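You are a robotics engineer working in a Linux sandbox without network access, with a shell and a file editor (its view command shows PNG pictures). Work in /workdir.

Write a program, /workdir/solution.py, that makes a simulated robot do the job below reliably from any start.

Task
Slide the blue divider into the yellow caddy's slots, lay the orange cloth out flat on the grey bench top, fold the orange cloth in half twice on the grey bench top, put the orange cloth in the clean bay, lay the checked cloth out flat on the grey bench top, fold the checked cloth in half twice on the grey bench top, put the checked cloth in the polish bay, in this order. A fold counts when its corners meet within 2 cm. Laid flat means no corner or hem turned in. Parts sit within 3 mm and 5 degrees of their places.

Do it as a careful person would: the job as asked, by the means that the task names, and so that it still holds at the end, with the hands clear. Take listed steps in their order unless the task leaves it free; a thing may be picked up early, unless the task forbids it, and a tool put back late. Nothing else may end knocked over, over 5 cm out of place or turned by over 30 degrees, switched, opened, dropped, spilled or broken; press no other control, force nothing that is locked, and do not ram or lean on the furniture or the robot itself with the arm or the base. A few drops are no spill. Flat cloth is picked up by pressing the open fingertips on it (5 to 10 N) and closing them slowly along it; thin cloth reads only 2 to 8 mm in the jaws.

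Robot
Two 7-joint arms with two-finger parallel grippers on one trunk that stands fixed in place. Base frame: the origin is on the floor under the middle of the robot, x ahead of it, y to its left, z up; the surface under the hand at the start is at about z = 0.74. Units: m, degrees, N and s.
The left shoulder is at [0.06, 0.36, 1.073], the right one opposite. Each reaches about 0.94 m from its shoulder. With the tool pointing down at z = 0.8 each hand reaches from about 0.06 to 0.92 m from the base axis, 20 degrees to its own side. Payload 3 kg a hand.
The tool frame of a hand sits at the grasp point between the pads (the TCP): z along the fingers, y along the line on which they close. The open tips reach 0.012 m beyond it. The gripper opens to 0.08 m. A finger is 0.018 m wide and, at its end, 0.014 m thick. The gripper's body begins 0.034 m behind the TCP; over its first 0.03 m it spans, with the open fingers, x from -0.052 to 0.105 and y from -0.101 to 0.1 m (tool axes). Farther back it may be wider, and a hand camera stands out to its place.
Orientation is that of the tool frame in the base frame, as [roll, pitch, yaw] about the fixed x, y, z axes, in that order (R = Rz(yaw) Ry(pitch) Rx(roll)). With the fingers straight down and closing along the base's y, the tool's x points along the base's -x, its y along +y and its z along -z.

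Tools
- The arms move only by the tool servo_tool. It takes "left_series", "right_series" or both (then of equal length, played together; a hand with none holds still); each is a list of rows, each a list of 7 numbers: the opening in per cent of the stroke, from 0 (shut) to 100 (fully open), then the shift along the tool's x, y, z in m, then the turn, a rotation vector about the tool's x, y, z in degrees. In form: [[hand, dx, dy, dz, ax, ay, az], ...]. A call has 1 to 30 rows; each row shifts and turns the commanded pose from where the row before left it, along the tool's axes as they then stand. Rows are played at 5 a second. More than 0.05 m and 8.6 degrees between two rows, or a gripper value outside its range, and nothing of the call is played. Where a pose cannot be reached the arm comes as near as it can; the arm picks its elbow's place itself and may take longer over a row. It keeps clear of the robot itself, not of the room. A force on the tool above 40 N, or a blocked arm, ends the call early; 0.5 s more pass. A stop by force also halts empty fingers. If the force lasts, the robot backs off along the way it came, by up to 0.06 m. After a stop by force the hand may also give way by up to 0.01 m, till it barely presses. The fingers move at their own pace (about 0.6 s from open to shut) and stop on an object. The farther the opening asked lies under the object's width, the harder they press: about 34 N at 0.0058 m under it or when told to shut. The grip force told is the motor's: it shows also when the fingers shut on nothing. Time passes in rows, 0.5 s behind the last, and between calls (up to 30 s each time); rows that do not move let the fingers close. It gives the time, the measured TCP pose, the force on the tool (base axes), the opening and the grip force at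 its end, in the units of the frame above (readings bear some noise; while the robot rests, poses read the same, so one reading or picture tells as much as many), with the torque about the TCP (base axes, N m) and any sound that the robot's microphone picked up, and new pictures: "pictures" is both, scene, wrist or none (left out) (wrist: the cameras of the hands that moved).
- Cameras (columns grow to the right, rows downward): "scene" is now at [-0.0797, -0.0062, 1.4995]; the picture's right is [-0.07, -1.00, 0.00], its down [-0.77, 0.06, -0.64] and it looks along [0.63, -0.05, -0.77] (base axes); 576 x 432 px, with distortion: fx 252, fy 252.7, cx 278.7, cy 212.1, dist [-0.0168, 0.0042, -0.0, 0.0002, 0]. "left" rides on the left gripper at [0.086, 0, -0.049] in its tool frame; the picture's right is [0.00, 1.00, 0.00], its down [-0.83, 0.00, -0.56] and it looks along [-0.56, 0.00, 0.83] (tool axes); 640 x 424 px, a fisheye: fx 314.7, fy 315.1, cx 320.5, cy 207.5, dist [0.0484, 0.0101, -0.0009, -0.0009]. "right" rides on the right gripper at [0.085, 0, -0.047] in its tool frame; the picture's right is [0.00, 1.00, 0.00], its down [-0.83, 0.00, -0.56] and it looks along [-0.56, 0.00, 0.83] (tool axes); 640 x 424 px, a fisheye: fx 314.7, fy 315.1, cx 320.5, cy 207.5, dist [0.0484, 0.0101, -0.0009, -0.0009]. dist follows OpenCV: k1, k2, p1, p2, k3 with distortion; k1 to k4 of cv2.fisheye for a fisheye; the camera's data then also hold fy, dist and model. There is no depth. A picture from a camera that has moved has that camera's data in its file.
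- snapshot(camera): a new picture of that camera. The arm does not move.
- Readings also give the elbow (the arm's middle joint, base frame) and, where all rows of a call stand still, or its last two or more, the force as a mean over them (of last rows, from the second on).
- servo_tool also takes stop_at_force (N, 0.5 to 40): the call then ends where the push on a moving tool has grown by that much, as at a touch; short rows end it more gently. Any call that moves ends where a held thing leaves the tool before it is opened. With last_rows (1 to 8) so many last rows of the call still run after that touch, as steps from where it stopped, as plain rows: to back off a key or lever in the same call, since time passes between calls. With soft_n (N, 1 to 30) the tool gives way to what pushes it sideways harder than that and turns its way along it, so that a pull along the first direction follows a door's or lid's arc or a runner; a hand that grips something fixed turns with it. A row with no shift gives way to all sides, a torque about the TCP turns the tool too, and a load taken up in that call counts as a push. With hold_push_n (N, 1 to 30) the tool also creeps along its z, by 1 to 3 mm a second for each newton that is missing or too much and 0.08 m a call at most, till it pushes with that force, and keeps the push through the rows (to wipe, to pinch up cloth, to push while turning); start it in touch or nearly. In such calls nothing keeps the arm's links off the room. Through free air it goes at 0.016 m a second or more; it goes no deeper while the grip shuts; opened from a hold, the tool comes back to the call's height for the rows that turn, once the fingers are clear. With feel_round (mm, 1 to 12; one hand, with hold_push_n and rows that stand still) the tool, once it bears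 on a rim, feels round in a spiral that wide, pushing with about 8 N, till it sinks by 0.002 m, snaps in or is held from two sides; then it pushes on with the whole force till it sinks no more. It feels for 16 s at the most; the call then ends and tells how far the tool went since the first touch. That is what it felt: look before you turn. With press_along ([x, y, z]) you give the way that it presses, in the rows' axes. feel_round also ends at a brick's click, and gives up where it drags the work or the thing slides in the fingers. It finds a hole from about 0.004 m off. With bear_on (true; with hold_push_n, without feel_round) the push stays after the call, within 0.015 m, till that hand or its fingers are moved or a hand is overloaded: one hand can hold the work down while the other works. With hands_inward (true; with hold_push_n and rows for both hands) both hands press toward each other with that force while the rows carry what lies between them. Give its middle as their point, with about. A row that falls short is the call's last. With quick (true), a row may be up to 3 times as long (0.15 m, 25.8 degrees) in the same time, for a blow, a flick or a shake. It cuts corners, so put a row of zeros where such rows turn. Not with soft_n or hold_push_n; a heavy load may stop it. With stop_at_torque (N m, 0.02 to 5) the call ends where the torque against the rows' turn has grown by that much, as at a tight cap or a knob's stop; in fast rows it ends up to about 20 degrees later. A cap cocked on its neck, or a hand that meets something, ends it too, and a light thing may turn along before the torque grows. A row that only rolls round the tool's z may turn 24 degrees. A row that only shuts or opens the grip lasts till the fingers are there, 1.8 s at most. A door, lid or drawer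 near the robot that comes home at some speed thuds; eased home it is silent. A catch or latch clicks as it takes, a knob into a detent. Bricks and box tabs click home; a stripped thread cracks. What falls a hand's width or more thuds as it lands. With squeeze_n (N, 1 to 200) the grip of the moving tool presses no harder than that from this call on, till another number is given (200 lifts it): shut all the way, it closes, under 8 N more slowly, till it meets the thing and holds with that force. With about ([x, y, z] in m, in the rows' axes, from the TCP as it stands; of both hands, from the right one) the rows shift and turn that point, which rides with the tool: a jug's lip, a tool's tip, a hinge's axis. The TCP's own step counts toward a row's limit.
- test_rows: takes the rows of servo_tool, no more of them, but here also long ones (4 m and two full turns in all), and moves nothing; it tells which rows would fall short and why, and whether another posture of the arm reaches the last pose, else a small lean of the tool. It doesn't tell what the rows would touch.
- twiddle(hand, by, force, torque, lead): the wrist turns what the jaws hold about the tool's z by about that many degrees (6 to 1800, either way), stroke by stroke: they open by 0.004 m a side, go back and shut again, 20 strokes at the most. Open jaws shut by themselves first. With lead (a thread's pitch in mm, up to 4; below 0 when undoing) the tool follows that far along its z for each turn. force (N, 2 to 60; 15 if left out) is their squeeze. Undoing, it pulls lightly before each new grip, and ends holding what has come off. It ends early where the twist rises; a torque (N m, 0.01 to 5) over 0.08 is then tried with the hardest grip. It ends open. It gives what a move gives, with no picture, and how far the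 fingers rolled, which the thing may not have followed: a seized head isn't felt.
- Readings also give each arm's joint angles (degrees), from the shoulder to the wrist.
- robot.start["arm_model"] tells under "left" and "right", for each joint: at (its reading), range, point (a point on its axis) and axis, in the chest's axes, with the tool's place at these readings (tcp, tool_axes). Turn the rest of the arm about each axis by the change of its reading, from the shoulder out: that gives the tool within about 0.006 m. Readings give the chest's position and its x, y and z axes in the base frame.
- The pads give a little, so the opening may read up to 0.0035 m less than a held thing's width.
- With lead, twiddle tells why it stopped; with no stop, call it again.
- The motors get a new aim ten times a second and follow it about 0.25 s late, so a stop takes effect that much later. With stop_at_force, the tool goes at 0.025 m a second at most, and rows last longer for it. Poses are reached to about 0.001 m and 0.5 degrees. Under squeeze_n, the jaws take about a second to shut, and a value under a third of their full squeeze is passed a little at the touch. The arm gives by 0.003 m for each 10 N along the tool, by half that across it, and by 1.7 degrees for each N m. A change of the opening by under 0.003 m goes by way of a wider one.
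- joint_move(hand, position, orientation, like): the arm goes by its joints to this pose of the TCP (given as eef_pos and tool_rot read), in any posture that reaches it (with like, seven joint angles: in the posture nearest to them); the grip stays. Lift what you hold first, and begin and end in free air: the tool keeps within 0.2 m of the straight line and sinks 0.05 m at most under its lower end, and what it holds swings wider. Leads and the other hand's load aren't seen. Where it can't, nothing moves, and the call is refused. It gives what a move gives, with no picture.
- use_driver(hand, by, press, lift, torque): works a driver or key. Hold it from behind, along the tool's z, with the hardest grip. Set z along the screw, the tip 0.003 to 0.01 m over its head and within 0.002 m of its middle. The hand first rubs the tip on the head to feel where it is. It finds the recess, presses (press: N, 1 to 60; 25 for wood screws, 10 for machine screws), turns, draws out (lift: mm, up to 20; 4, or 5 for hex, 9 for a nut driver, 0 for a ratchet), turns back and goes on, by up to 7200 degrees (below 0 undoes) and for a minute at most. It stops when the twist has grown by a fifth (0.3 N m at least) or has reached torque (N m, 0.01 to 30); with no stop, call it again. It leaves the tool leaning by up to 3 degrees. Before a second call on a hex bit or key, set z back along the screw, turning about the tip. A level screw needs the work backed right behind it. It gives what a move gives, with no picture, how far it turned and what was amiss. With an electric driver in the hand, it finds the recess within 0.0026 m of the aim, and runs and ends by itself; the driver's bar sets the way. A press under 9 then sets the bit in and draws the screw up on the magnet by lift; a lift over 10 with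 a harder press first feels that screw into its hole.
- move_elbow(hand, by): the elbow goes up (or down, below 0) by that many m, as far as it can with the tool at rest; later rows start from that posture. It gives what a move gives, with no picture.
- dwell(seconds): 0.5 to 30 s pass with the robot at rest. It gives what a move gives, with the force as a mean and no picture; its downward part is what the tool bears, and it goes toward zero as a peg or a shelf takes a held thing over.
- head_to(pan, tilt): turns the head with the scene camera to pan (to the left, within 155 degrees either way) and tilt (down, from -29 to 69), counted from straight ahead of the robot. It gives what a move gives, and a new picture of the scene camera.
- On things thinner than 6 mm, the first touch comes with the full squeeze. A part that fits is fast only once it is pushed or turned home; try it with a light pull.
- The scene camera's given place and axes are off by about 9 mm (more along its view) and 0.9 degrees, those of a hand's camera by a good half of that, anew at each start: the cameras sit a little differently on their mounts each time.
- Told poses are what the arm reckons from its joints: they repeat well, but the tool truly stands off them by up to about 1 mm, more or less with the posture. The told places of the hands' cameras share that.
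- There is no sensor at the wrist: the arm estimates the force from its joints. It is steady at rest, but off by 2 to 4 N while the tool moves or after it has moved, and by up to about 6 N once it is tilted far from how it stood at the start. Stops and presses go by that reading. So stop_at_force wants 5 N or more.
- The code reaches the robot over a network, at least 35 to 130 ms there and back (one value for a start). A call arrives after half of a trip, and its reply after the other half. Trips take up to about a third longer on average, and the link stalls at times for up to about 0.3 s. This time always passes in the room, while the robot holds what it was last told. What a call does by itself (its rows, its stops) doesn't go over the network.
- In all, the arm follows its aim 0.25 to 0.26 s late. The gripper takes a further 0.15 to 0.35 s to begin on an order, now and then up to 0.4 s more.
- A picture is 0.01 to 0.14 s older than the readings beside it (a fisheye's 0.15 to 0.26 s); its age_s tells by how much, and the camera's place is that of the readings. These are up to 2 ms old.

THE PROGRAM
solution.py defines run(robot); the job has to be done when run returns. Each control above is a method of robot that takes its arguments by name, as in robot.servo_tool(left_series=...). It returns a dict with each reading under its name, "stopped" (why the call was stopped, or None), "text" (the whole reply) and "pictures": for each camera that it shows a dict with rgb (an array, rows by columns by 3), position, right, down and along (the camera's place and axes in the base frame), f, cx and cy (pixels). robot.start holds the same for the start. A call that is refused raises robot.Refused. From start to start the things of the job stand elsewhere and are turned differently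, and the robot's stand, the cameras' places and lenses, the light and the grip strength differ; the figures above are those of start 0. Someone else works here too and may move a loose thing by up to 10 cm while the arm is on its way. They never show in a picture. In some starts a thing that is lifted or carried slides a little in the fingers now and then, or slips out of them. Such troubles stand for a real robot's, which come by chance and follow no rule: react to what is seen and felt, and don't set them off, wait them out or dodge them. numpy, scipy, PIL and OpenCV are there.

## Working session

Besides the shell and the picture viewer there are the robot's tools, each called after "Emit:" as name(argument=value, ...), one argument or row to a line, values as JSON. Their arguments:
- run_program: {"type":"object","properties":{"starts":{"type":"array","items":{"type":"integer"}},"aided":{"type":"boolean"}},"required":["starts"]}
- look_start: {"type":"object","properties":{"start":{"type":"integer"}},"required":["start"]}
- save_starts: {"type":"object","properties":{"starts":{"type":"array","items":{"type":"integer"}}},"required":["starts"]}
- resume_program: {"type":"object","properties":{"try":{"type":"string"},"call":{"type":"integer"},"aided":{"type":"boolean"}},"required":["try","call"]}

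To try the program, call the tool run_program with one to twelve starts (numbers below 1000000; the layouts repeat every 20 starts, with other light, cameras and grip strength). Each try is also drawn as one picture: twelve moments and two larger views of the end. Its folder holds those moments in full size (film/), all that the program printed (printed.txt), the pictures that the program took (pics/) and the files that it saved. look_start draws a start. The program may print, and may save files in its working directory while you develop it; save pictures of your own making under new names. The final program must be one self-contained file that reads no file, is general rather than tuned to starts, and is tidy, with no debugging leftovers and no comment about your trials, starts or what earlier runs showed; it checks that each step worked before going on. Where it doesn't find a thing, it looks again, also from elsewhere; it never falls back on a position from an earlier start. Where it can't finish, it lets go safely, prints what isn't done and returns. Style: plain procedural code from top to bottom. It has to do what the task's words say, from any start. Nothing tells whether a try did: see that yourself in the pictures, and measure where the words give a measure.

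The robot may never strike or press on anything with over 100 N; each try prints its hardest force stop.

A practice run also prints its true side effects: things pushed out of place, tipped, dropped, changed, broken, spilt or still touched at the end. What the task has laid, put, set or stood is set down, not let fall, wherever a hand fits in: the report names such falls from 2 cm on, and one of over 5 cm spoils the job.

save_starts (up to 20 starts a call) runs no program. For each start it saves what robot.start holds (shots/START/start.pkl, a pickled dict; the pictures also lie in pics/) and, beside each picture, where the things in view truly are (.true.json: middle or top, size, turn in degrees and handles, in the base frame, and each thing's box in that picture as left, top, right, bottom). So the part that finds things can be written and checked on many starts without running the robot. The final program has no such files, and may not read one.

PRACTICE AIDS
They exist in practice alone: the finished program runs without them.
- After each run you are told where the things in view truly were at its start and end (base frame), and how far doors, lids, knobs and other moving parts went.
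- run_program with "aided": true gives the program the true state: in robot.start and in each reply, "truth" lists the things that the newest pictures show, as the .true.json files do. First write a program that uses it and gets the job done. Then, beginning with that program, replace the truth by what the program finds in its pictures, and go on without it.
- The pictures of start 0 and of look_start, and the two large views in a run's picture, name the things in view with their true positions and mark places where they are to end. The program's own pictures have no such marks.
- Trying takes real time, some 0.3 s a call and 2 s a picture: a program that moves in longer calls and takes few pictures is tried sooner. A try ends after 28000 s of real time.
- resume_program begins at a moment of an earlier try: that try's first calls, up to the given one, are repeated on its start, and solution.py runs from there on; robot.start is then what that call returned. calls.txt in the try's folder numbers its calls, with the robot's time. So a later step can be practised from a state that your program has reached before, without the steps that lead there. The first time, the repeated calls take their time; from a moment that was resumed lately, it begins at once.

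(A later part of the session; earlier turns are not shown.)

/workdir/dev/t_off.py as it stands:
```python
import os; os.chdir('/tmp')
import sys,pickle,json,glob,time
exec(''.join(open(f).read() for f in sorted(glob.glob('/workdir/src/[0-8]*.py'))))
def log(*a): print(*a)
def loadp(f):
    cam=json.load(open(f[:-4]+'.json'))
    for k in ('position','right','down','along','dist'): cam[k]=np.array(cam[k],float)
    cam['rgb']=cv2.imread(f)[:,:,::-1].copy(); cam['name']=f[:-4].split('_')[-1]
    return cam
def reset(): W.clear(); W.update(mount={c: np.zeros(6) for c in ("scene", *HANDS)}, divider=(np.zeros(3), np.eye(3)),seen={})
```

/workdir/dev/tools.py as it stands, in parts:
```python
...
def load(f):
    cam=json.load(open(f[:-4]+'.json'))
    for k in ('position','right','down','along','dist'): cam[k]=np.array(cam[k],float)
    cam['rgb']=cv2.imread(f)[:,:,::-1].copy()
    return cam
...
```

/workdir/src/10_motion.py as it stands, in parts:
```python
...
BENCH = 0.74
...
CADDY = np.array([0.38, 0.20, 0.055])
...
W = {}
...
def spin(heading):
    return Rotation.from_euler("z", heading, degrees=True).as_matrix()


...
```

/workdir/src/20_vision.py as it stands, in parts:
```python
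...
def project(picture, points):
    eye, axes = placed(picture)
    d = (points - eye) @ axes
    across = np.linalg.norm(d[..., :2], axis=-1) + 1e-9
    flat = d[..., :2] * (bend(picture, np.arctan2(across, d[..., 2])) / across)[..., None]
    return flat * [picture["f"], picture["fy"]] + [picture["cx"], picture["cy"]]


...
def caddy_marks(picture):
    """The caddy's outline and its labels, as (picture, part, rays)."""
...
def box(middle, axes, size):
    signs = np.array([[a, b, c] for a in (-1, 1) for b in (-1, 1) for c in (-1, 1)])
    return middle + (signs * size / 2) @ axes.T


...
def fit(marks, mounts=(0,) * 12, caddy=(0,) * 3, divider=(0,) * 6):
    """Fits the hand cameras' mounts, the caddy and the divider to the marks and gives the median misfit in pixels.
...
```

```bash
cd /workdir && cut -c1-260 runs/006_start0/log.txt; W=480 C=4 python3 dev/mont.py 6:1 1-22
```

```text
{'push': 7, 'rounds': 6, 'close': 0, 'taut': 0, 'short': 0.012, 'lean': 0, 'opening': 0.03, 'inset': 0.015}
labels 5.83
survey 0.27 [0.4754 0.2501 0.0125] true [0.475, 0.25, 0.767] front 0.247 wall -0.542 {'clean': np.float32(0.095), 'polish': np.float32(-0.095)} [ 4.9  0.6 -1.1  0.2  0.3 -0.3] [ -4.4  -8.1 -14.9  -0.5   0.3   0.1]
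divider found 0.3 [0.4893 0.4214 0.78  ] 19.6 ([0.489, 0.421, 0.78], -70.0, 0)
divider near [0.4887 0.4213 0.7799] 19.4 ([0.489, 0.421, 0.78], -70.0, 0)
held 0.76 ['caddy', 'label', 'caddy', 'label', 'label', 'caddy', 'label', 'divider', 'divider'] caddy [0.4745 0.2495 0.0138] div [0.4762 0.2489 0.8505] [-0.0017  0.      0.0164] [-89.9   0.5   0.1] ([0.476, 0.25, 0.85], -180.0, 1)
aimed #25 t=40(65) | L [0.4748, 0.2515, 0.8515] F[-0.1, 0.7, 1.3] w3.5 elb -0.25
pushed #27 t=46(74) | L [0.4745, 0.2501, 0.7948] F[-0.6, -1.6, 1.7] w3.5 elb -0.25
seated 0.23 [ 0.0028  0.0005 -0.0014] 2.5 ([0.475, 0.251, 0.778], -180.0, 0)
divider done True
   SHORT [[0.0, 0.0, 0.0, 0.2, 0.1, 0.0], [0.009, 0.005, 0.0, 0.1, 0.1, 0.1]] head pan, tilt: [-4.2, 50.6]
look01 #35 t=58(92) elb -0.32
    seen che [[694, -303, 744], [683, -192, 743], [630, -143, 744], [603, -316, 745]] open 0.27 top 0.796 sides [112, 72, 175, 92]
touch #38 t=64(105) | R [0.6334, -0.2436, 0.7575] F[0.3, -0.8, 5.5] w59.9 elb -0.33
pinch #39 t=67(118) | R [0.6334, -0.2438, 0.7577] F[0.4, -0.8, 6.6] w4.9 elb -0.34
   SHORT [[0.0, 0.0, 0.0, 0.2, 0.1, 0.1], [0.004, 0.015, 0.045, 0.2, 3.8, 0.2]] head pan, tilt: [-4.2, 50.6]
look02 #44 t=75(145) elb -0.35
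    seen che [[698, -487, 742], [725, -382, 741], [661, -372, 741], [636, -433, 741]] open 0.2 top 0.792 sides [108, 65, 66, 82]
look03 #46 t=79(150) elb -0.32
    seen ora [[389, -289, 741], [350, -206, 741], [438, -183, 741], [485, -351, 741]] open 0.3 top 0.792 sides [92, 91, 174, 114]
state orange 0 share 0.28 corners [120. 189. 137.  24.] sides 172 hems []
draw [ 0.371 -0.224] 45
touch #49 t=86(164) | R [0.3719, -0.2233, 0.7567] F[-0.7, -0.3, 3.1] w39.7 elb -0.30
pinch #50 t=88(172) | R [0.3714, -0.2233, 0.757] F[0.3, 1.5, 4.0] w4.1 elb -0.30
    hang ora [[456, 26, 1092], [466, 77, 1152], [519, 172, 964], [483, 31, 900]] open 0.1 top 1.179 sides [79, 217, 159, 194]
look04 #57 t=106(243) elb -0.32
    seen ora [[542, -282, 741], [468, -348, 741], [528, -123, 741], [485, -167, 741]] open 0.29 top 0.771 sides [99, 233, 62, 128]
state orange 1 share 0.27 corners [203. 169.   5.  35.] sides 198 hems [np.float64(0.042)]
touch #60 t=115(262) | L [0.4646, -0.1282, 0.7556] F[-1.3, 1.0, 5.5] w30.0 | R [0.4485, -0.3343, 0.7574] F[0.1, 0.2, 3.9] w29.7 elb -0.36
pinch #61 t=117(273) | L [0.465, -0.1287, 0.7572] F[0.3, 0.4, 7.4] w3.8 | R [0.4489, -0.334, 0.7569] F[0.2, -0.9, 4.3] w2.2 elb -0.36
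hung #62 t=120(292) | L [0.6029, -0.0032, 1.048] F[-1.1, -1.1, -1.1] w3.8 | R [0.6018, -0.2092, 1.0502] F[0.4, -0.4, -1.0] w2.2 elb -0.34
    hang ora [[604, -112, 863], [608, -244, 1038], [636, 11, 994], [615, -31, 1016]] open 0.2 top 1.057 sides [219, 260, 52, 173]
laid #64 t=125(313) | L [0.3182, -0.0029, 0.7586] F[0.8, 0.5, 5.8] w3.8 | R [0.3181, -0.2092, 0.758] F[0.8, -0.4, 0.0] w2.2 elb -0.28
look05 #68 t=133(332) elb -0.33
    seen ora [[488, -115, 741], [324, -245, 748], [388, 6, 741], [338, -31, 741]] open 0.43 top 0.769 sides [209, 259, 62, 172]
state orange 2 share 0.39 corners [160. 164.  26.  10.] sides 146 hems [np.float64(0.046)]
touch #71 t=142(349) | L [0.3236, -0.0012, 0.7559] F[-1.5, 0.4, 6.4] w29.4 | R [0.3266, -0.2189, 0.7546] F[0.8, -0.3, 1.4] w30.5 elb -0.29
pinch #72 t=144(358) | L [0.3238, -0.0017, 0.7561] F[1.4, -0.3, 7.9] w5.1 | R [0.3269, -0.2188, 0.7545] F[1.1, 0.4, 2.5] w2.7 elb -0.29
hung #73 t=148(377) | L [0.6021, 0.0054, 1.0488] F[-1.1, -0.1, -0.6] w4.9 | R [0.6019, -0.2149, 1.0502] F[0.1, -1.0, -0.4] w2.7 elb -0.34
    hang ora [[614, -104, 859], [610, -235, 1044], [635, 17, 993], [613, -27, 1016]] open 0.2 top 1.055 sides [227, 258, 54, 175]
laid #75 t=152(402) | L [0.318, 0.0031, 0.7565] F[1.2, 0.1, 3.2] w4.9 | R [0.3171, -0.2143, 0.7584] F[0.7, 0.4, 0.6] w2.7 elb -0.29
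look06 #79 t=160(415) elb -0.33
    seen ora [[490, -112, 741], [320, -236, 747], [390, 13, 741], [338, -23, 741]] open 0.43 top 0.769 sides [211, 259, 63, 176]
state orange 3 share 0.39 corners [167. 159.  23.  13.] sides 148 hems [np.float64(0.045)]
touch #82 t=169(426) | L [0.3221, 0.0044, 0.7561] F[-0.5, 0.4, 5.9] w30.0 | R [0.3258, -0.214, 0.7557] F[0.7, 0.7, 0.7] w29.7 elb -0.30
pinch #83 t=171(431) | L [0.3223, 0.0048, 0.7567] F[-1.0, -0.9, 6.0] w5.4 | R [0.3252, -0.2136, 0.7568] F[-0.4, 0.8, 3.9] w3.0 elb -0.30
hung #84 t=175(451) | L [0.6012, 0.0024, 1.0499] F[0.6, -0.3, 0.4] w4.9 | R [0.6033, -0.2157, 1.0491] F[0.0, -0.4, -0.6] w2.7 elb -0.34
    hang ora [[610, -118, 851], [603, -217, 1048], [638, 15, 997], [617, -29, 1013]] open 0.18 top 1.054 sides [221, 240, 51, 185]
laid #86 t=179(469) | L [0.3173, 0.0035, 0.7582] F[2.0, 0.3, 3.5] w4.9 | R [0.3173, -0.2146, 0.7573] F[0.6, 0.3, 3.1] w2.7 elb -0.29
look07 #90 t=188(490) elb -0.34
    seen ora [[499, -122, 741], [316, -224, 764], [390, 11, 741], [344, -24, 742]] open 0.44 top 0.767 sides [211, 247, 58, 183]
state orange 4 share 0.40 corners [167. 156.  21.   7.] sides 149 hems [np.float64(0.038)]
touch #93 t=197(505) | L [0.3289, 0.0041, 0.7559] F[-1.8, 2.9, 5.6] w29.7 | R [0.3339, -0.2209, 0.756] F[1.0, -0.4, 10.7] w29.7 elb -0.33
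pinch #94 t=202(531) | L [0.3284, 0.0043, 0.7563] F[-2.3, 0.2, 8.4] w5.4 | R [0.3328, -0.2205, 0.7558] F[-2.5, -0.4, 9.6] w0.5 elb -0.33
look08 #98 t=211(551) elb -0.27
    seen ora [[499, -130, 741], [314, -227, 755], [397, 12, 741], [355, -28, 741]] open 0.44 top 0.766 sides [209, 253, 58, 176]
state orange 5 share 0.40 corners [171. 156.  20.   4.] sides 152 hems [np.float64(0.026)]
draw [ 0.475 -0.129] 85
touch #101 t=219(563) | R [0.4759, -0.1293, 0.7535] F[0.6, -0.1, 4.0] w40.0 elb -0.39
pinch #102 t=225(575) | R [0.4761, -0.1288, 0.7538] F[0.1, -1.0, 9.3] w0.0 elb -0.38
look09 #106 t=232(588) elb -0.27
    seen ora [[521, -131, 741], [339, -231, 755], [402, 14, 741], [362, -26, 741]] open 0.44 top 0.766 sides [208, 253, 57, 191]
state orange 6 share 0.41 corners [169. 144.  21.   4.] sides 151 hems [np.float64(0.026)]
end #106 t=232(588) | L [0.4544, 0.3493, 1.0025] F[-0.4, -0.9, -0.3] w79.9 | R [0.4581, -0.106, 1.1706] F[0.2, -1.0, 0.3] w79.9 elb -0.27
9
```

View /workdir/view/m.png

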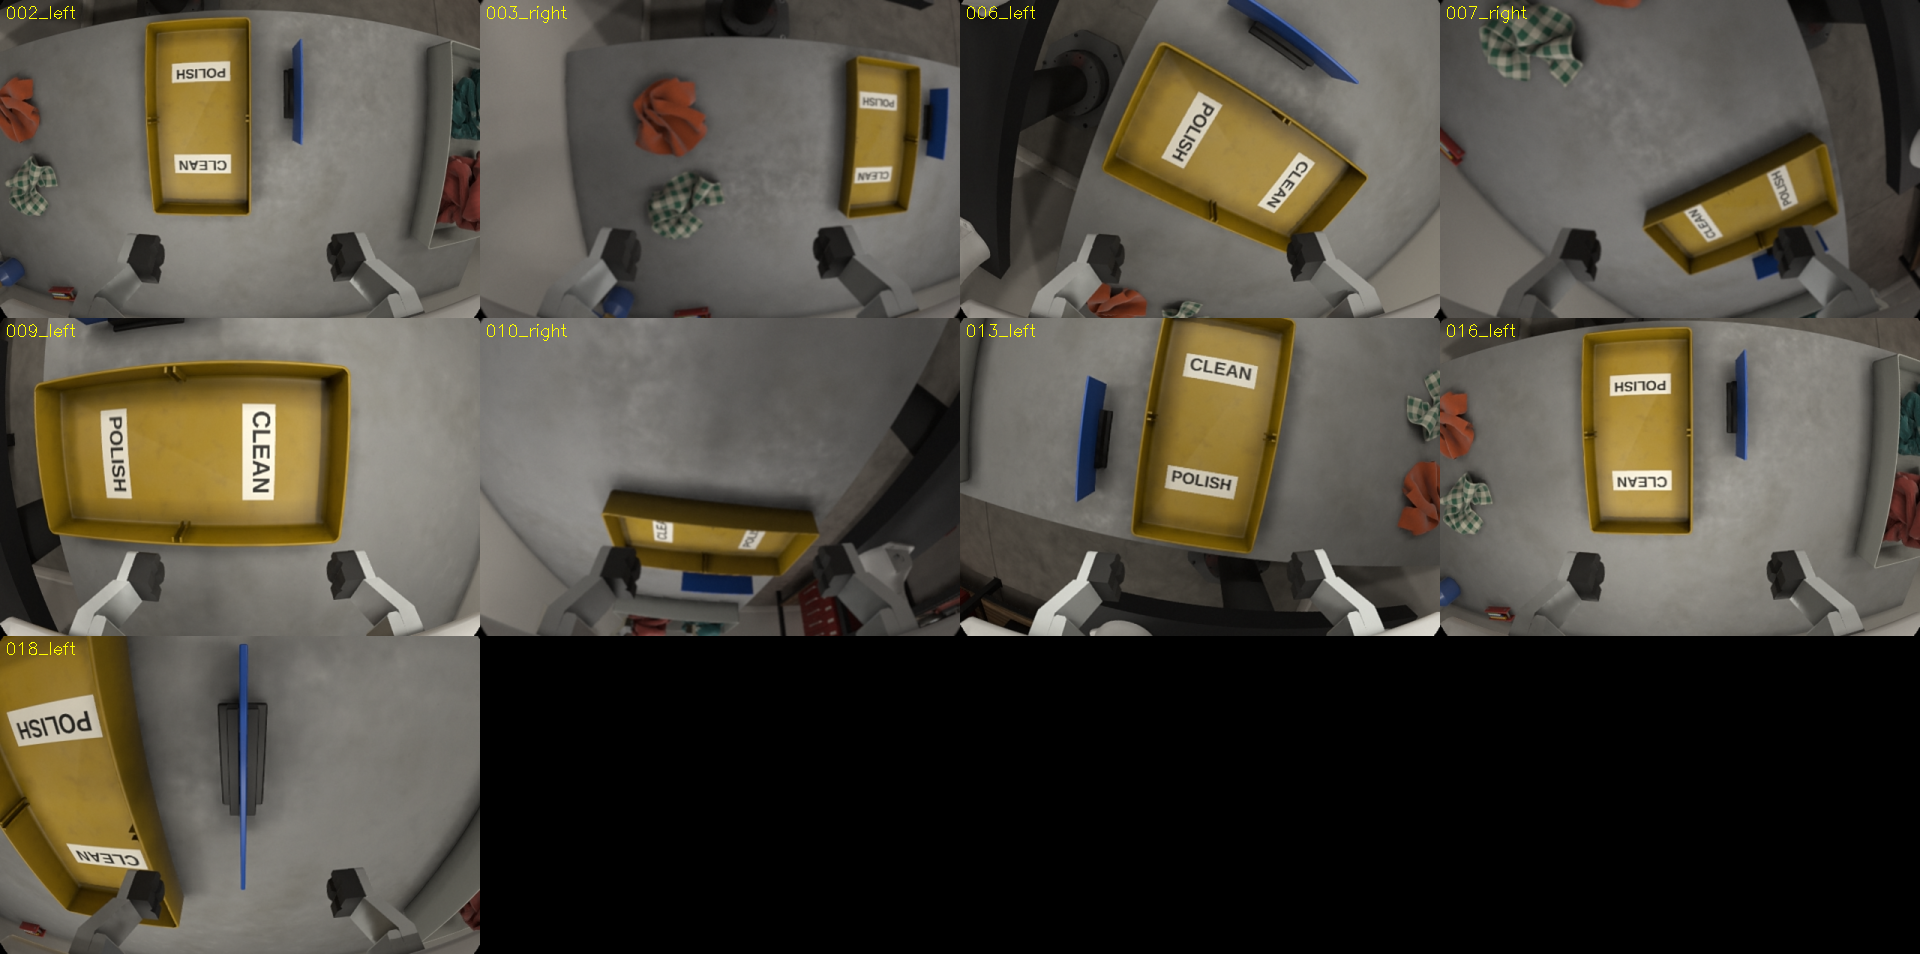

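```bash
cd /workdir && for s in 0 1 2 3 4 5 6 7 8 9 10 11; do echo "== $s"; grep -E '^(divider near|held|aimed|blocked|pushed|seated)' runs/006_start$s/log.txt | head -4 | sed "s/\['caddy.*'\]//" | cut -c1-200; done; W=640 C=2 python3 dev/mont.py 6:1 23-33; cat dev/e3.py; sed -n 1,88p dev/e4.py | head -50
```

```text
== 0
divider near [0.4887 0.4213 0.7799] 19.4 ([0.489, 0.421, 0.78], -70.0, 0)
held 0.76  caddy [0.4745 0.2495 0.0138] div [0.4762 0.2489 0.8505] [-0.0017  0.      0.0164] [-89.9   0.5   0.1] ([0.476, 0.25, 0.85], -180.0, 1)
aimed #25 t=40(65) | L [0.4748, 0.2515, 0.8515] F[-0.1, 0.7, 1.3] w3.5 elb -0.25
pushed #27 t=46(74) | L [0.4745, 0.2501, 0.7948] F[-0.6, -1.6, 1.7] w3.5 elb -0.25
== 1
divider near [0.5272 0.4382 0.78  ] 0.3 ([0.526, 0.439, 0.78], -90.0, 0)
held 0.73  caddy [ 0.5738  0.2501 -0.0696] div [0.5755 0.2484 0.8517] [-0.0012  0.      0.0159] [-90.2   0.1  -0.2] ([0.576, 0.252, 0.852], -180.0, 0)
aimed #25 t=38(63) | L [0.5738, 0.2512, 0.8513] F[0.7, 0.8, 0.6] w3.8 elb -0.23
blocked #26 t=41(67) | L [0.5737, 0.2518, 0.8353] F[-0.5, -0.1, 0.8] w3.8 elb -0.23
== 2
divider near [0.5901 0.4077 0.7798] -1.7 ([0.589, 0.407, 0.78], -92.0, 0)
held 0.55  caddy [ 0.5744  0.2513 -0.5051] div [0.5758 0.2507 0.8494] [0.0001 0.0001 0.0186] [-90.4   1.3  -0.1] ([0.576, 0.253, 0.851], -180.0, 1)
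aimed #25 t=40(65) | L [0.5741, 0.2518, 0.8538] F[-0.7, -0.1, 0.1] w3.4 elb -0.24
blocked #26 t=42(68) | L [0.5752, 0.251, 0.8458] F[-1.2, -1.9, -0.8] w3.4 elb -0.24
== 3
divider near [0.6021 0.449  0.78  ] -19.7 ([0.602, 0.448, 0.78], -110.0, 0)
held 0.52  caddy [ 0.5741  0.2509 -0.4065] div [0.5754 0.2485 0.85  ] [-0.0018  0.      0.0176] [-90.6   0.5  -0.2] ([0.575, 0.25, 0.851], -180.0, 0)
aimed #27 t=41(67) | L [0.574, 0.253, 0.8522] F[-1.9, 1.7, 1.0] w3.5 elb -0.24
blocked #28 t=43(70) | L [0.5743, 0.2528, 0.8455] F[-1.1, 0.9, 2.1] w3.5 elb -0.24
== 4
divider near [0.4346 0.3706 0.78  ] -0.9 ([0.44, 0.369, 0.78], -91.0, 0)
divider near [0.4392 0.3713 0.7799] -1.1 ([0.438, 0.37, 0.78], -91.0, 0)
held 0.65  caddy [ 0.5248  0.201  -0.0456] div [0.5263 0.1969 0.8484] [-0.0027  0.0001  0.0187] [-90.1   0.4  -0.1] ([0.526, 0.2, 0.85], -180.0, 0)
aimed #34 t=53(83) | L [0.5257, 0.2038, 0.8546] F[-1.0, -0.2, -2.5] w3.5 elb -0.27
== 5
divider near [0.5112 0.4435 0.7798] -1.1 ([0.511, 0.443, 0.78], -91.0, 0)
held 0.67  caddy [ 0.5243  0.2504 -0.031 ] div [0.526  0.2487 0.8492] [-0.0022  0.      0.0174] [-90.   -0.2   0.1] ([0.526, 0.252, 0.849], -180.0, 0)
aimed #25 t=41(64) | L [0.5241, 0.2529, 0.8528] F[0.1, -0.8, -0.6] w3.7 elb -0.24
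blocked #26 t=43(69) | L [0.5248, 0.2524, 0.8405] F[-1.0, -0.6, -0.7] w3.7 elb -0.24
== 6
divider near [0.4913 0.3991 0.78  ] -6.3 ([0.488, 0.399, 0.78], -96.0, 0)
held 0.49  caddy [0.524  0.2521 0.0559] div [0.5244 0.254  0.849 ] [ 0.0026 -0.      0.0176] [-90.1   0.1  -0.2] ([0.525, 0.256, 0.85], -180.0, 0)
aimed #25 t=39(64) | L [0.5243, 0.2486, 0.8522] F[-1.8, 1.3, -0.7] w3.6 elb -0.24
blocked #26 t=42(67) | L [0.5243, 0.2497, 0.8359] F[-0.4, -1.7, 0.0] w3.6 elb -0.24
== 7
divider near [0.5366 0.3657 0.7798] -14.1 ([0.537, 0.366, 0.78], -104.0, 0)
held 0.49  caddy [ 0.5242  0.2007 -0.0097] div [0.5246 0.1972 0.849 ] [-0.0026 -0.      0.0191] [-90.1   0.8  -0.1] ([0.524, 0.199, 0.851], -180.0, 0)
aimed #25 t=39(67) | L [0.524, 0.2035, 0.854] F[-0.6, -1.1, -0.3] w3.4 elb -0.27
blocked #26 t=40(70) | L [0.5242, 0.2038, 0.8475] F[0.1, -0.4, 0.2] w3.4 elb -0.27
== 8
divider near [0.446  0.3505 0.78  ] -13.0 ([0.445, 0.351, 0.78], -103.0, 0)
held 1.02  caddy [0.5252 0.2008 0.05  ] div [0.5257 0.1985 0.8491] [-0.0022  0.      0.0181] [-89.9   0.8   0.3] ([0.526, 0.202, 0.85], -180.0, 0)
aimed #25 t=39(62) | L [0.5254, 0.2028, 0.8528] F[0.1, 0.1, 1.1] w3.5 elb -0.27
blocked #26 t=41(64) | L [0.5259, 0.2027, 0.8471] F[-0.2, -0.2, 2.6] w3.5 elb -0.27
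== 9
divider near [0.4597 0.3656 0.78  ] 0.3 ([0.46, 0.365, 0.78], -90.0, 0)
held 0.91  caddy [ 0.5235  0.2018 -0.4662] div [0.5249 0.1988 0.8498] [-0.0025 -0.      0.0183] [-90.5   0.6  -0.1] ([0.525, 0.201, 0.851], -180.0, 0)
aimed #25 t=38(64) | L [0.5235, 0.2054, 0.8531] F[-0.7, -1.0, -0.8] w3.6 elb -0.27
blocked #26 t=40(67) | L [0.5236, 0.2047, 0.8463] F[-0.4, -1.4, 1.6] w3.6 elb -0.27
== 10
divider near [0.488  0.3481 0.7799] 31.5 ([0.489, 0.349, 0.78], -58.0, 0)
held 0.4  caddy [ 4.03400e-01 -2.51000e-02 -2.66944e+01] div [0.4749 0.1462 0.8231] [-0.0034 -0.      0.0442] [-116.7    0.4    0.7] ([0.478, 0.149, 0.825], -180.0, 5)
aimed #25 t=42(67) | L [0.4355, 0.0557, 0.8829] F[-1.7, -0.3, 0.1] w2.9 elb -0.29
blocked #26 t=49(75) | L [0.4329, 0.0489, 0.8794] F[-0.8, 0.7, -2.0] w2.9 elb -0.29
== 11
divider near [0.5512 0.4379 0.7799] -3.9 ([0.551, 0.437, 0.78], -94.0, 0)
held 1.44  caddy [ 0.5749  0.2505 -0.0422] div [0.5753 0.2458 0.8513] [-0.0039  0.      0.0167] [-90.2   0.1  -0.2] ([0.575, 0.249, 0.851], 180.0, 1)
aimed #25 t=40(67) | L [0.575, 0.2541, 0.8523] F[1.7, 0.1, 0.2] w3.6 elb -0.24
pushed #27 t=45(74) | L [0.5754, 0.2541, 0.8203] F[1.5, -1.6, 1.8] w3.6 elb -0.24
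2
import time
def eye(x,y,z,yaw,lean=-24):
    R=down(yaw,lean)
    return (np.array([x,y,z])-R@np.array([0.086,0,-0.049]),R)
def run(robot):
    begin(robot)
    t0=time.time(); print(time.strftime("%H:%M:%S"))
    c=truth("yellow wiper caddy")["centre"]; d=truth("blue divider")
    idx={0.421:0,0.349:1,0.384:2,0.364:3}[d["centre"][1]]
    move(left=eye(c[0],c[1]+0.05,1.15,0), right=eye(c[0],c[1]-0.42,1.15,0),rest=1,pictures="both")
    say("v1")
    move(left=eye(c[0],c[1]+0.02,1.05,-90),rest=1,pictures="wrist"); say("v2")
    move(left=eye(c[0],c[1],0.93,-90),rest=1,pictures="wrist"); say("v3")
    move(left=eye(c[0],c[1],1.05,70),right=eye(c[0],c[1]-0.5,1.1,90),rest=1,pictures="wrist"); say("v4")
    head=d["yaw"]+90; p=np.array(d["centre"])
    move(left=([p[0],p[1],0.92],down(head)),rest=1,pictures="wrist",grip=50); say("v5")
    move(left=([p[0],p[1],0.85],down(head)),rest=1,pictures="wrist"); say("v6")
    d=truth("blue divider"); print(d)
    head=d["yaw"]+90; p=np.array(d["centre"])
    move(left=([p[0],p[1],0.85],down(head)))
    move(left=([p[0],p[1],0.799],down(head)),step=0.02); say("down")
    fingers("left",[0]); say("grip")
    move(left=([p[0],p[1],0.88],None),step=0.02,pictures="wrist"); say("up"); print(truth("blue divider"))
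    off=[(0,0),(0.0015,0),(0,0.003),(0.003,0)][idx]
    q=np.array(c[:2])+off
    move(left=([*q,0.88],down(-90)),right=([c[0]-0.17,c[1]-0.2,0.93],down(45,5)),step=0.03); say("over")
    move(left=([*q,0.86],down(-90)),rest=1); say("over")
    snap("right"); snap("left"); snap("scene"); print(truth("blue divider"))
    move(left=([*q,0.79],down(-90)),step=0.005,stop_at_force=10,pictures="wrist"); say("in"); print(truth("blue divider"))
    snap("right")
    fingers("left",[40]); say("open")
    move(left=([*q,0.95],down(-90)),pictures="wrist"); print(truth("blue divider"))
    say("end"); print(time.time()-t0); print(time.strftime("%H:%M:%S"))
Z=0.74
TIP=0.012
def eye(x,y,z,yaw,lean=-24):
    R=down(yaw,lean)
    return (np.array([x,y,z])-R@np.array([0.086,0,-0.049]),R)
def unit(v): return v/np.linalg.norm(v)
def ang(v): return np.degrees(np.arctan2(v[1],v[0]))
def wrap(a,mid): return (a-mid+180)%360-180+mid
def P(xy,h): return np.array([xy[0],xy[1],Z+TIP+h])
def look(name,tag=""):
    move(right=eye(S["edge"]+0.2,S["c"]-0.26,1.17,0), left=([S["edge"]+0.2,S["c"]+0.12,1.0], down(0)),grip=100,rest=1)
    snap("right"); return cl(name,tag)
def pinch(spots,opening,push=7,rows=6,pictures=None):
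    """spots: hand -> (xy, R)"""
    g=opening/0.0008
    move(**{h:[(P(xy,0.12),R),(P(xy,0.03),R)] for h,(xy,R) in spots.items()},grip=g)
    move(**{h:(P(xy,0.008),R) for h,(xy,R) in spots.items()},step=0.008)
    fingers(list(spots),[g]*4,hold_push_n=push)
    say("touch",spots)
    vals=list(np.linspace(g,0,rows+1)[1:])+[0]
    paths={h:[(pose(h)[0]+[0,0,0.00005*(i%2)],pose(h)[1]) for i in range(1,len(vals)+1)] for h in spots}
    if S.get("hp"): fingers(list(spots),vals,hold_push_n=push,pictures=pictures)
    else: play(paths,{h:vals for h in spots},pictures=pictures)
    say("pinch",spots)
def spread(a,b,width,length,opening=40):
    """a for left, b for right"""
    yaw=ang(a-b)
    pinch({"left":(a,down(yaw-180)),"right":(b,down(yaw))},opening/1000)
    yl=S["c"]-0.13; yr=yl-width; x1=S["edge"]+0.06; x0=min(x1+length+0.07,0.73)
    L,R=down(-90),down(90)
    move(left=[(P(a,0.1),None),(P([x0-0.04,yl],length+0.04),L),(P([x0,yl],length+0.02),L)],right=[(P(b,0.1),None),(P([x0-0.04,yr],length+0.04),R),(P([x0,yr],length+0.02),R)],rest=2)
    say("hang")
    way=[(x0-0.03,length-0.04),(x1+0.06,0.04),(x1,0.006)]
    move(left=[(P([x,yl],h),L) for x,h in way],right=[(P([x,yr],h),R) for x,h in way],step=0.03)
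    say("laid")
    move(left=[(P([x1,yl],0.007),L),(P([x1,yl],0.008),L),(P([x1,yl],0.009),L),(P([x1,yl],0.01),L),(P([x1,yl],0.02),L),(P([x1,yl],0.15),L)],right=[(P([x1,yr],0.007),R),(P([x1,yr],0.008),R),(P([x1,yr],0.009),R),(P([x1,yr],0.01),R),(P([x1,yr],0.02),R),(P([x1,yr],0.15),R)],grip=50)
def order(c):
    """far-left, far-right, near-right, near-left"""
    c=c[:,:2]; m=c.mean(0)
    a=np.array([wrap(ang(p-m),-90) for p in c]); return c[np.argsort(-a)]
def run(robot):
    begin(Spy(robot))
    cad=truth("yellow wiper caddy")["centre"]; S["c"]=cad[1]-0.1; S["edge"]=cad[0]-0.22
    i=start_no()
    # opening, inset of the pinch's middle from the hem, lean at release, hold_push while closing
    V={0:(.030,.015,0,0),1:(.030,.015,20,0),2:(.030,.030,0,0),3:(.030,.030,20,0),4:(.020,.010,0,0),5:(.020,.010,20,0),
       6:(.020,.020,0,1),7:(.040,.010,0,1),8:(.040,.020,20,1),9:(.030,.005,0,1),10:(.014,.010,20,0),11:(.030,.005,20,1)}[i]
    op,ins,lean,S["hp"]=V; log("variant",V)
    k=np.array(truth("checked cloth")["centre"][:2])
    move(left=([S["edge"]+0.2,S["c"]+0.12,1.0], down(0)))
```

View /workdir/view/m.png

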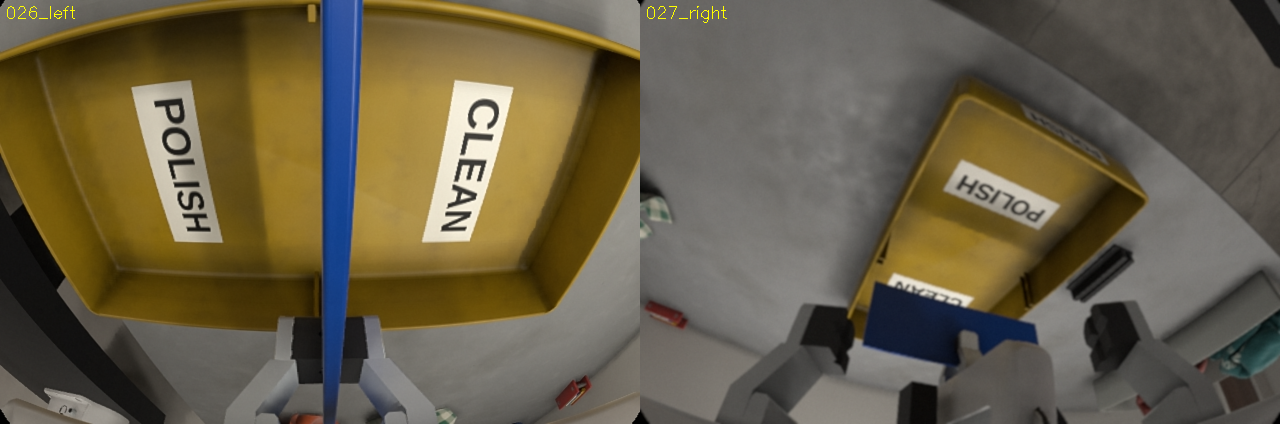

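```bash
cd /workdir && head -12 runs/006_start10/log.txt | sed "s/\['caddy.*'\]//" | cut -c1-220; echo; head -8 runs/006_start4/log.txt | sed "s/\['caddy.*'\]//" | cut -c1-220; for s in 0 1 2 3 4 5 6 7 8 9 10 11; do grep -E '^(divider found)' runs/006_start$s/log.txt | head -1; done; sed -n 15,30p runs/006_start10/calls.txt | cut -c1-200
cat > dev/t_res.py <<'E'
exec(open('/workdir/dev/t_off.py').read())
def truth(n): return {"centre":None}
s=int(sys.argv[1]); reset()
d='/workdir/runs/006_start%d/pics/'%s
tr={t['name']:t for t in json.load(open(glob.glob('/workdir/shots/%d/pics/*scene*.true.json'%s)[0]))['things']}
W['caddy']=np.array([*tr['yellow wiper caddy']['centre'][:2],0.])
pics=[loadp(f) for f in sorted(glob.glob(d+'*_[lr]*.png'))[2:9]]
marks=[m for p in pics for m in caddy_marks(p)]
print(fit(marks, mounts=(6, 6, 6, 0.6, 0.6, 0.6) * 2, caddy=(50, 50, 20)),W['mount'])
out=[]
for p in pics[1::2]+pics[:1]:
    im=cv2.resize(np.clip(p['rgb'][:,:,::-1]*1.6,0,255).astype(np.uint8),None,fx=4,fy=4,interpolation=cv2.INTER_CUBIC)
    c=box(np.array([*W['caddy'][:2],BENCH+CADDY[2]/2]),spin(W['caddy'][2]),CADDY)
    for i in range(8):
        for j in (1,2,4):
            if i&j==0:
                for q in project(p,c[i]+np.linspace(0,1,40)[:,None]*(c[i+j]-c[i])): cv2.circle(im,tuple(int(v) for v in q*4+1.5),1,(255,255,0),-1)
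    q=project(p,c)*4; lo=np.maximum(q.min(0)-30,0).astype(int); hi=(q.max(0)+30).astype(int)
    cr=im[lo[1]:hi[1],lo[0]:hi[0]]
    if cr.shape[0]>cr.shape[1]: cr=cv2.rotate(cr,0)
    o=np.zeros((700,1150,3),np.uint8); cr=cr[:700,:1150]; o[:cr.shape[0],:cr.shape[1]]=cr; out.append(o)
cv2.imwrite('/workdir/view/m.png',np.vstack([np.hstack(out[:2]),np.hstack(out[2:])]))
E
OMP_NUM_THREADS=1 python3 dev/t_res.py 1
```

```text
{'push': 7, 'rounds': 6, 'close': 2, 'taut': 0, 'short': 0.012, 'lean': 20, 'opening': 0.03, 'inset': 0.028}
labels 5.86
survey 0.32 [ 0.4745  0.1493 -0.0073] true [0.475, 0.15, 0.767] front 0.244 wall -0.641 {'clean': np.float32(0.095), 'polish': np.float32(-0.095)} [ 3.   2.   2.   0.   0.3 -0.4] [ 1.2 -9.8  4.1 -1.  -0.3  0.5]
divider found 0.21 [0.4887 0.3487 0.78  ] 31.7 ([0.489, 0.349, 0.78], -58.0, 0)
divider near [0.488  0.3481 0.7799] 31.5 ([0.489, 0.349, 0.78], -58.0, 0)
held 0.4  caddy [ 4.03400e-01 -2.51000e-02 -2.66944e+01] div [0.4749 0.1462 0.8231] [-0.0034 -0.      0.0442] [-116.7    0.4    0.7] ([0.478, 0.149, 0.825], -180.0, 5)
   SHORT [[0.031, 0.077, 0.011, 12.119, 0.073, 0.275]] head pan, tilt: [-8.2, 51.6]
   SHORT [[0.031, 0.077, 0.001, 12.119, 0.073, 0.275]] head pan, tilt: [-8.2, 51.6]
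   SHORT [[0.031, 0.077, 0.004, 12.119, 0.073, 0.275]] head pan, tilt: [-8.2, 51.6]
aimed #25 t=42(67) | L [0.4355, 0.0557, 0.8829] F[-1.7, -0.3, 0.1] w2.9 elb -0.29
   SHORT [[0.018, 0.045, 0.017, 6.579, 0.049, 0.183]] head pan, tilt: [-8.2, 51.6]
blocked #26 t=49(75) | L [0.4329, 0.0489, 0.8794] F[-0.8, 0.7, -2.0] w2.9 elb -0.29

{'push': 7, 'rounds': 6, 'close': 0, 'taut': 0, 'short': 0.012, 'lean': 0, 'opening': 0.03, 'inset': 0.028}
labels 5.8
survey 0.34 [0.5258 0.2001 0.0225] true [0.525, 0.2, 0.767] front 0.296 wall -0.592 {'clean': np.float32(0.095), 'polish': np.float32(-0.095)} [ 3.4 -1.3  3.6  0.3 -0.6  0.1] [-0.4 -8.3  3.2 -0.6 -0.5  0.2]
divider found 0.49 [0.4346 0.3702 0.78  ] -0.6 ([0.44, 0.369, 0.78], -91.0, 0)
divider near [0.4346 0.3706 0.78  ] -0.9 ([0.44, 0.369, 0.78], -91.0, 0)
   STOP call 19 stopped in row 5 (left hand): the held thing left the tool; the commanded pose is now the measured one
   SHORT [[0.0, 0.001, 0.0, 0.006, 0.2, 0.2]] stopped in row 5 (left hand): the held thing left the tool; the commanded pose is now the measured one
divider found 0.39 [0.4379 0.3707 0.78  ] -0.8 ([0.438, 0.37, 0.78], -91.0, 0)
divider found 0.3 [0.4893 0.4214 0.78  ] 19.6 ([0.489, 0.421, 0.78], -70.0, 0)
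divider found 0.38 [0.526  0.4392 0.78  ] 0.3 ([0.526, 0.439, 0.78], -90.0, 0)
divider found 0.52 [0.5881 0.408  0.78  ] -1.6 ([0.589, 0.407, 0.78], -92.0, 0)
divider found 1.16 [0.6007 0.4492 0.78  ] -19.7 ([0.602, 0.448, 0.78], -110.0, 0)
divider found 0.49 [0.4346 0.3702 0.78  ] -0.6 ([0.44, 0.369, 0.78], -91.0, 0)
divider found 0.39 [0.5118 0.4437 0.78  ] -1.0 ([0.511, 0.443, 0.78], -91.0, 0)
divider found 0.3 [0.4914 0.3995 0.78  ] -6.4 ([0.488, 0.399, 0.78], -96.0, 0)
divider found 0.59 [0.5379 0.3653 0.78  ] -14.1 ([0.537, 0.366, 0.78], -104.0, 0)
divider found 0.73 [0.4442 0.3516 0.78  ] -13.0 ([0.445, 0.351, 0.78], -103.0, 0)
divider found 0.68 [0.4602 0.366  0.78  ] 0.3 ([0.46, 0.365, 0.78], -90.0, 0)
divider found 0.21 [0.4887 0.3487 0.78  ] 31.7 ([0.489, 0.349, 0.78], -58.0, 0)
divider found 0.39 [0.5507 0.4376 0.78  ] -3.7 ([0.551, 0.437, 0.78], -94.0, 0)
15 23.6 s snapshot
16 24.7 s servo_tool
17 26.7 s servo_tool
18 28.1 s servo_tool
19 29.7 s servo_tool
20 34.7 s servo_tool
21 34.8 s snapshot
22 34.9 s snapshot
23 40.1 s servo_tool
24 40.9 s servo_tool
25 41.7 s servo_tool
26 49.0 s servo_tool
27 49.8 s servo_tool
28 52.2 s servo_tool
29 52.3 s snapshot
30 52.5 s snapshot
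0.3120910089098413 {'scene': array([0., 0., 0., 0., 0., 0.]), 'left': array([-2.13081837, -3.96658892, -5.13774861, -0.19108264,  0.04560313,
        0.15684807]), 'right': array([-4.29525702, -9.23648069,  0.36912778, -0.98194105,  0.05493841,
        0.51716718])}
```

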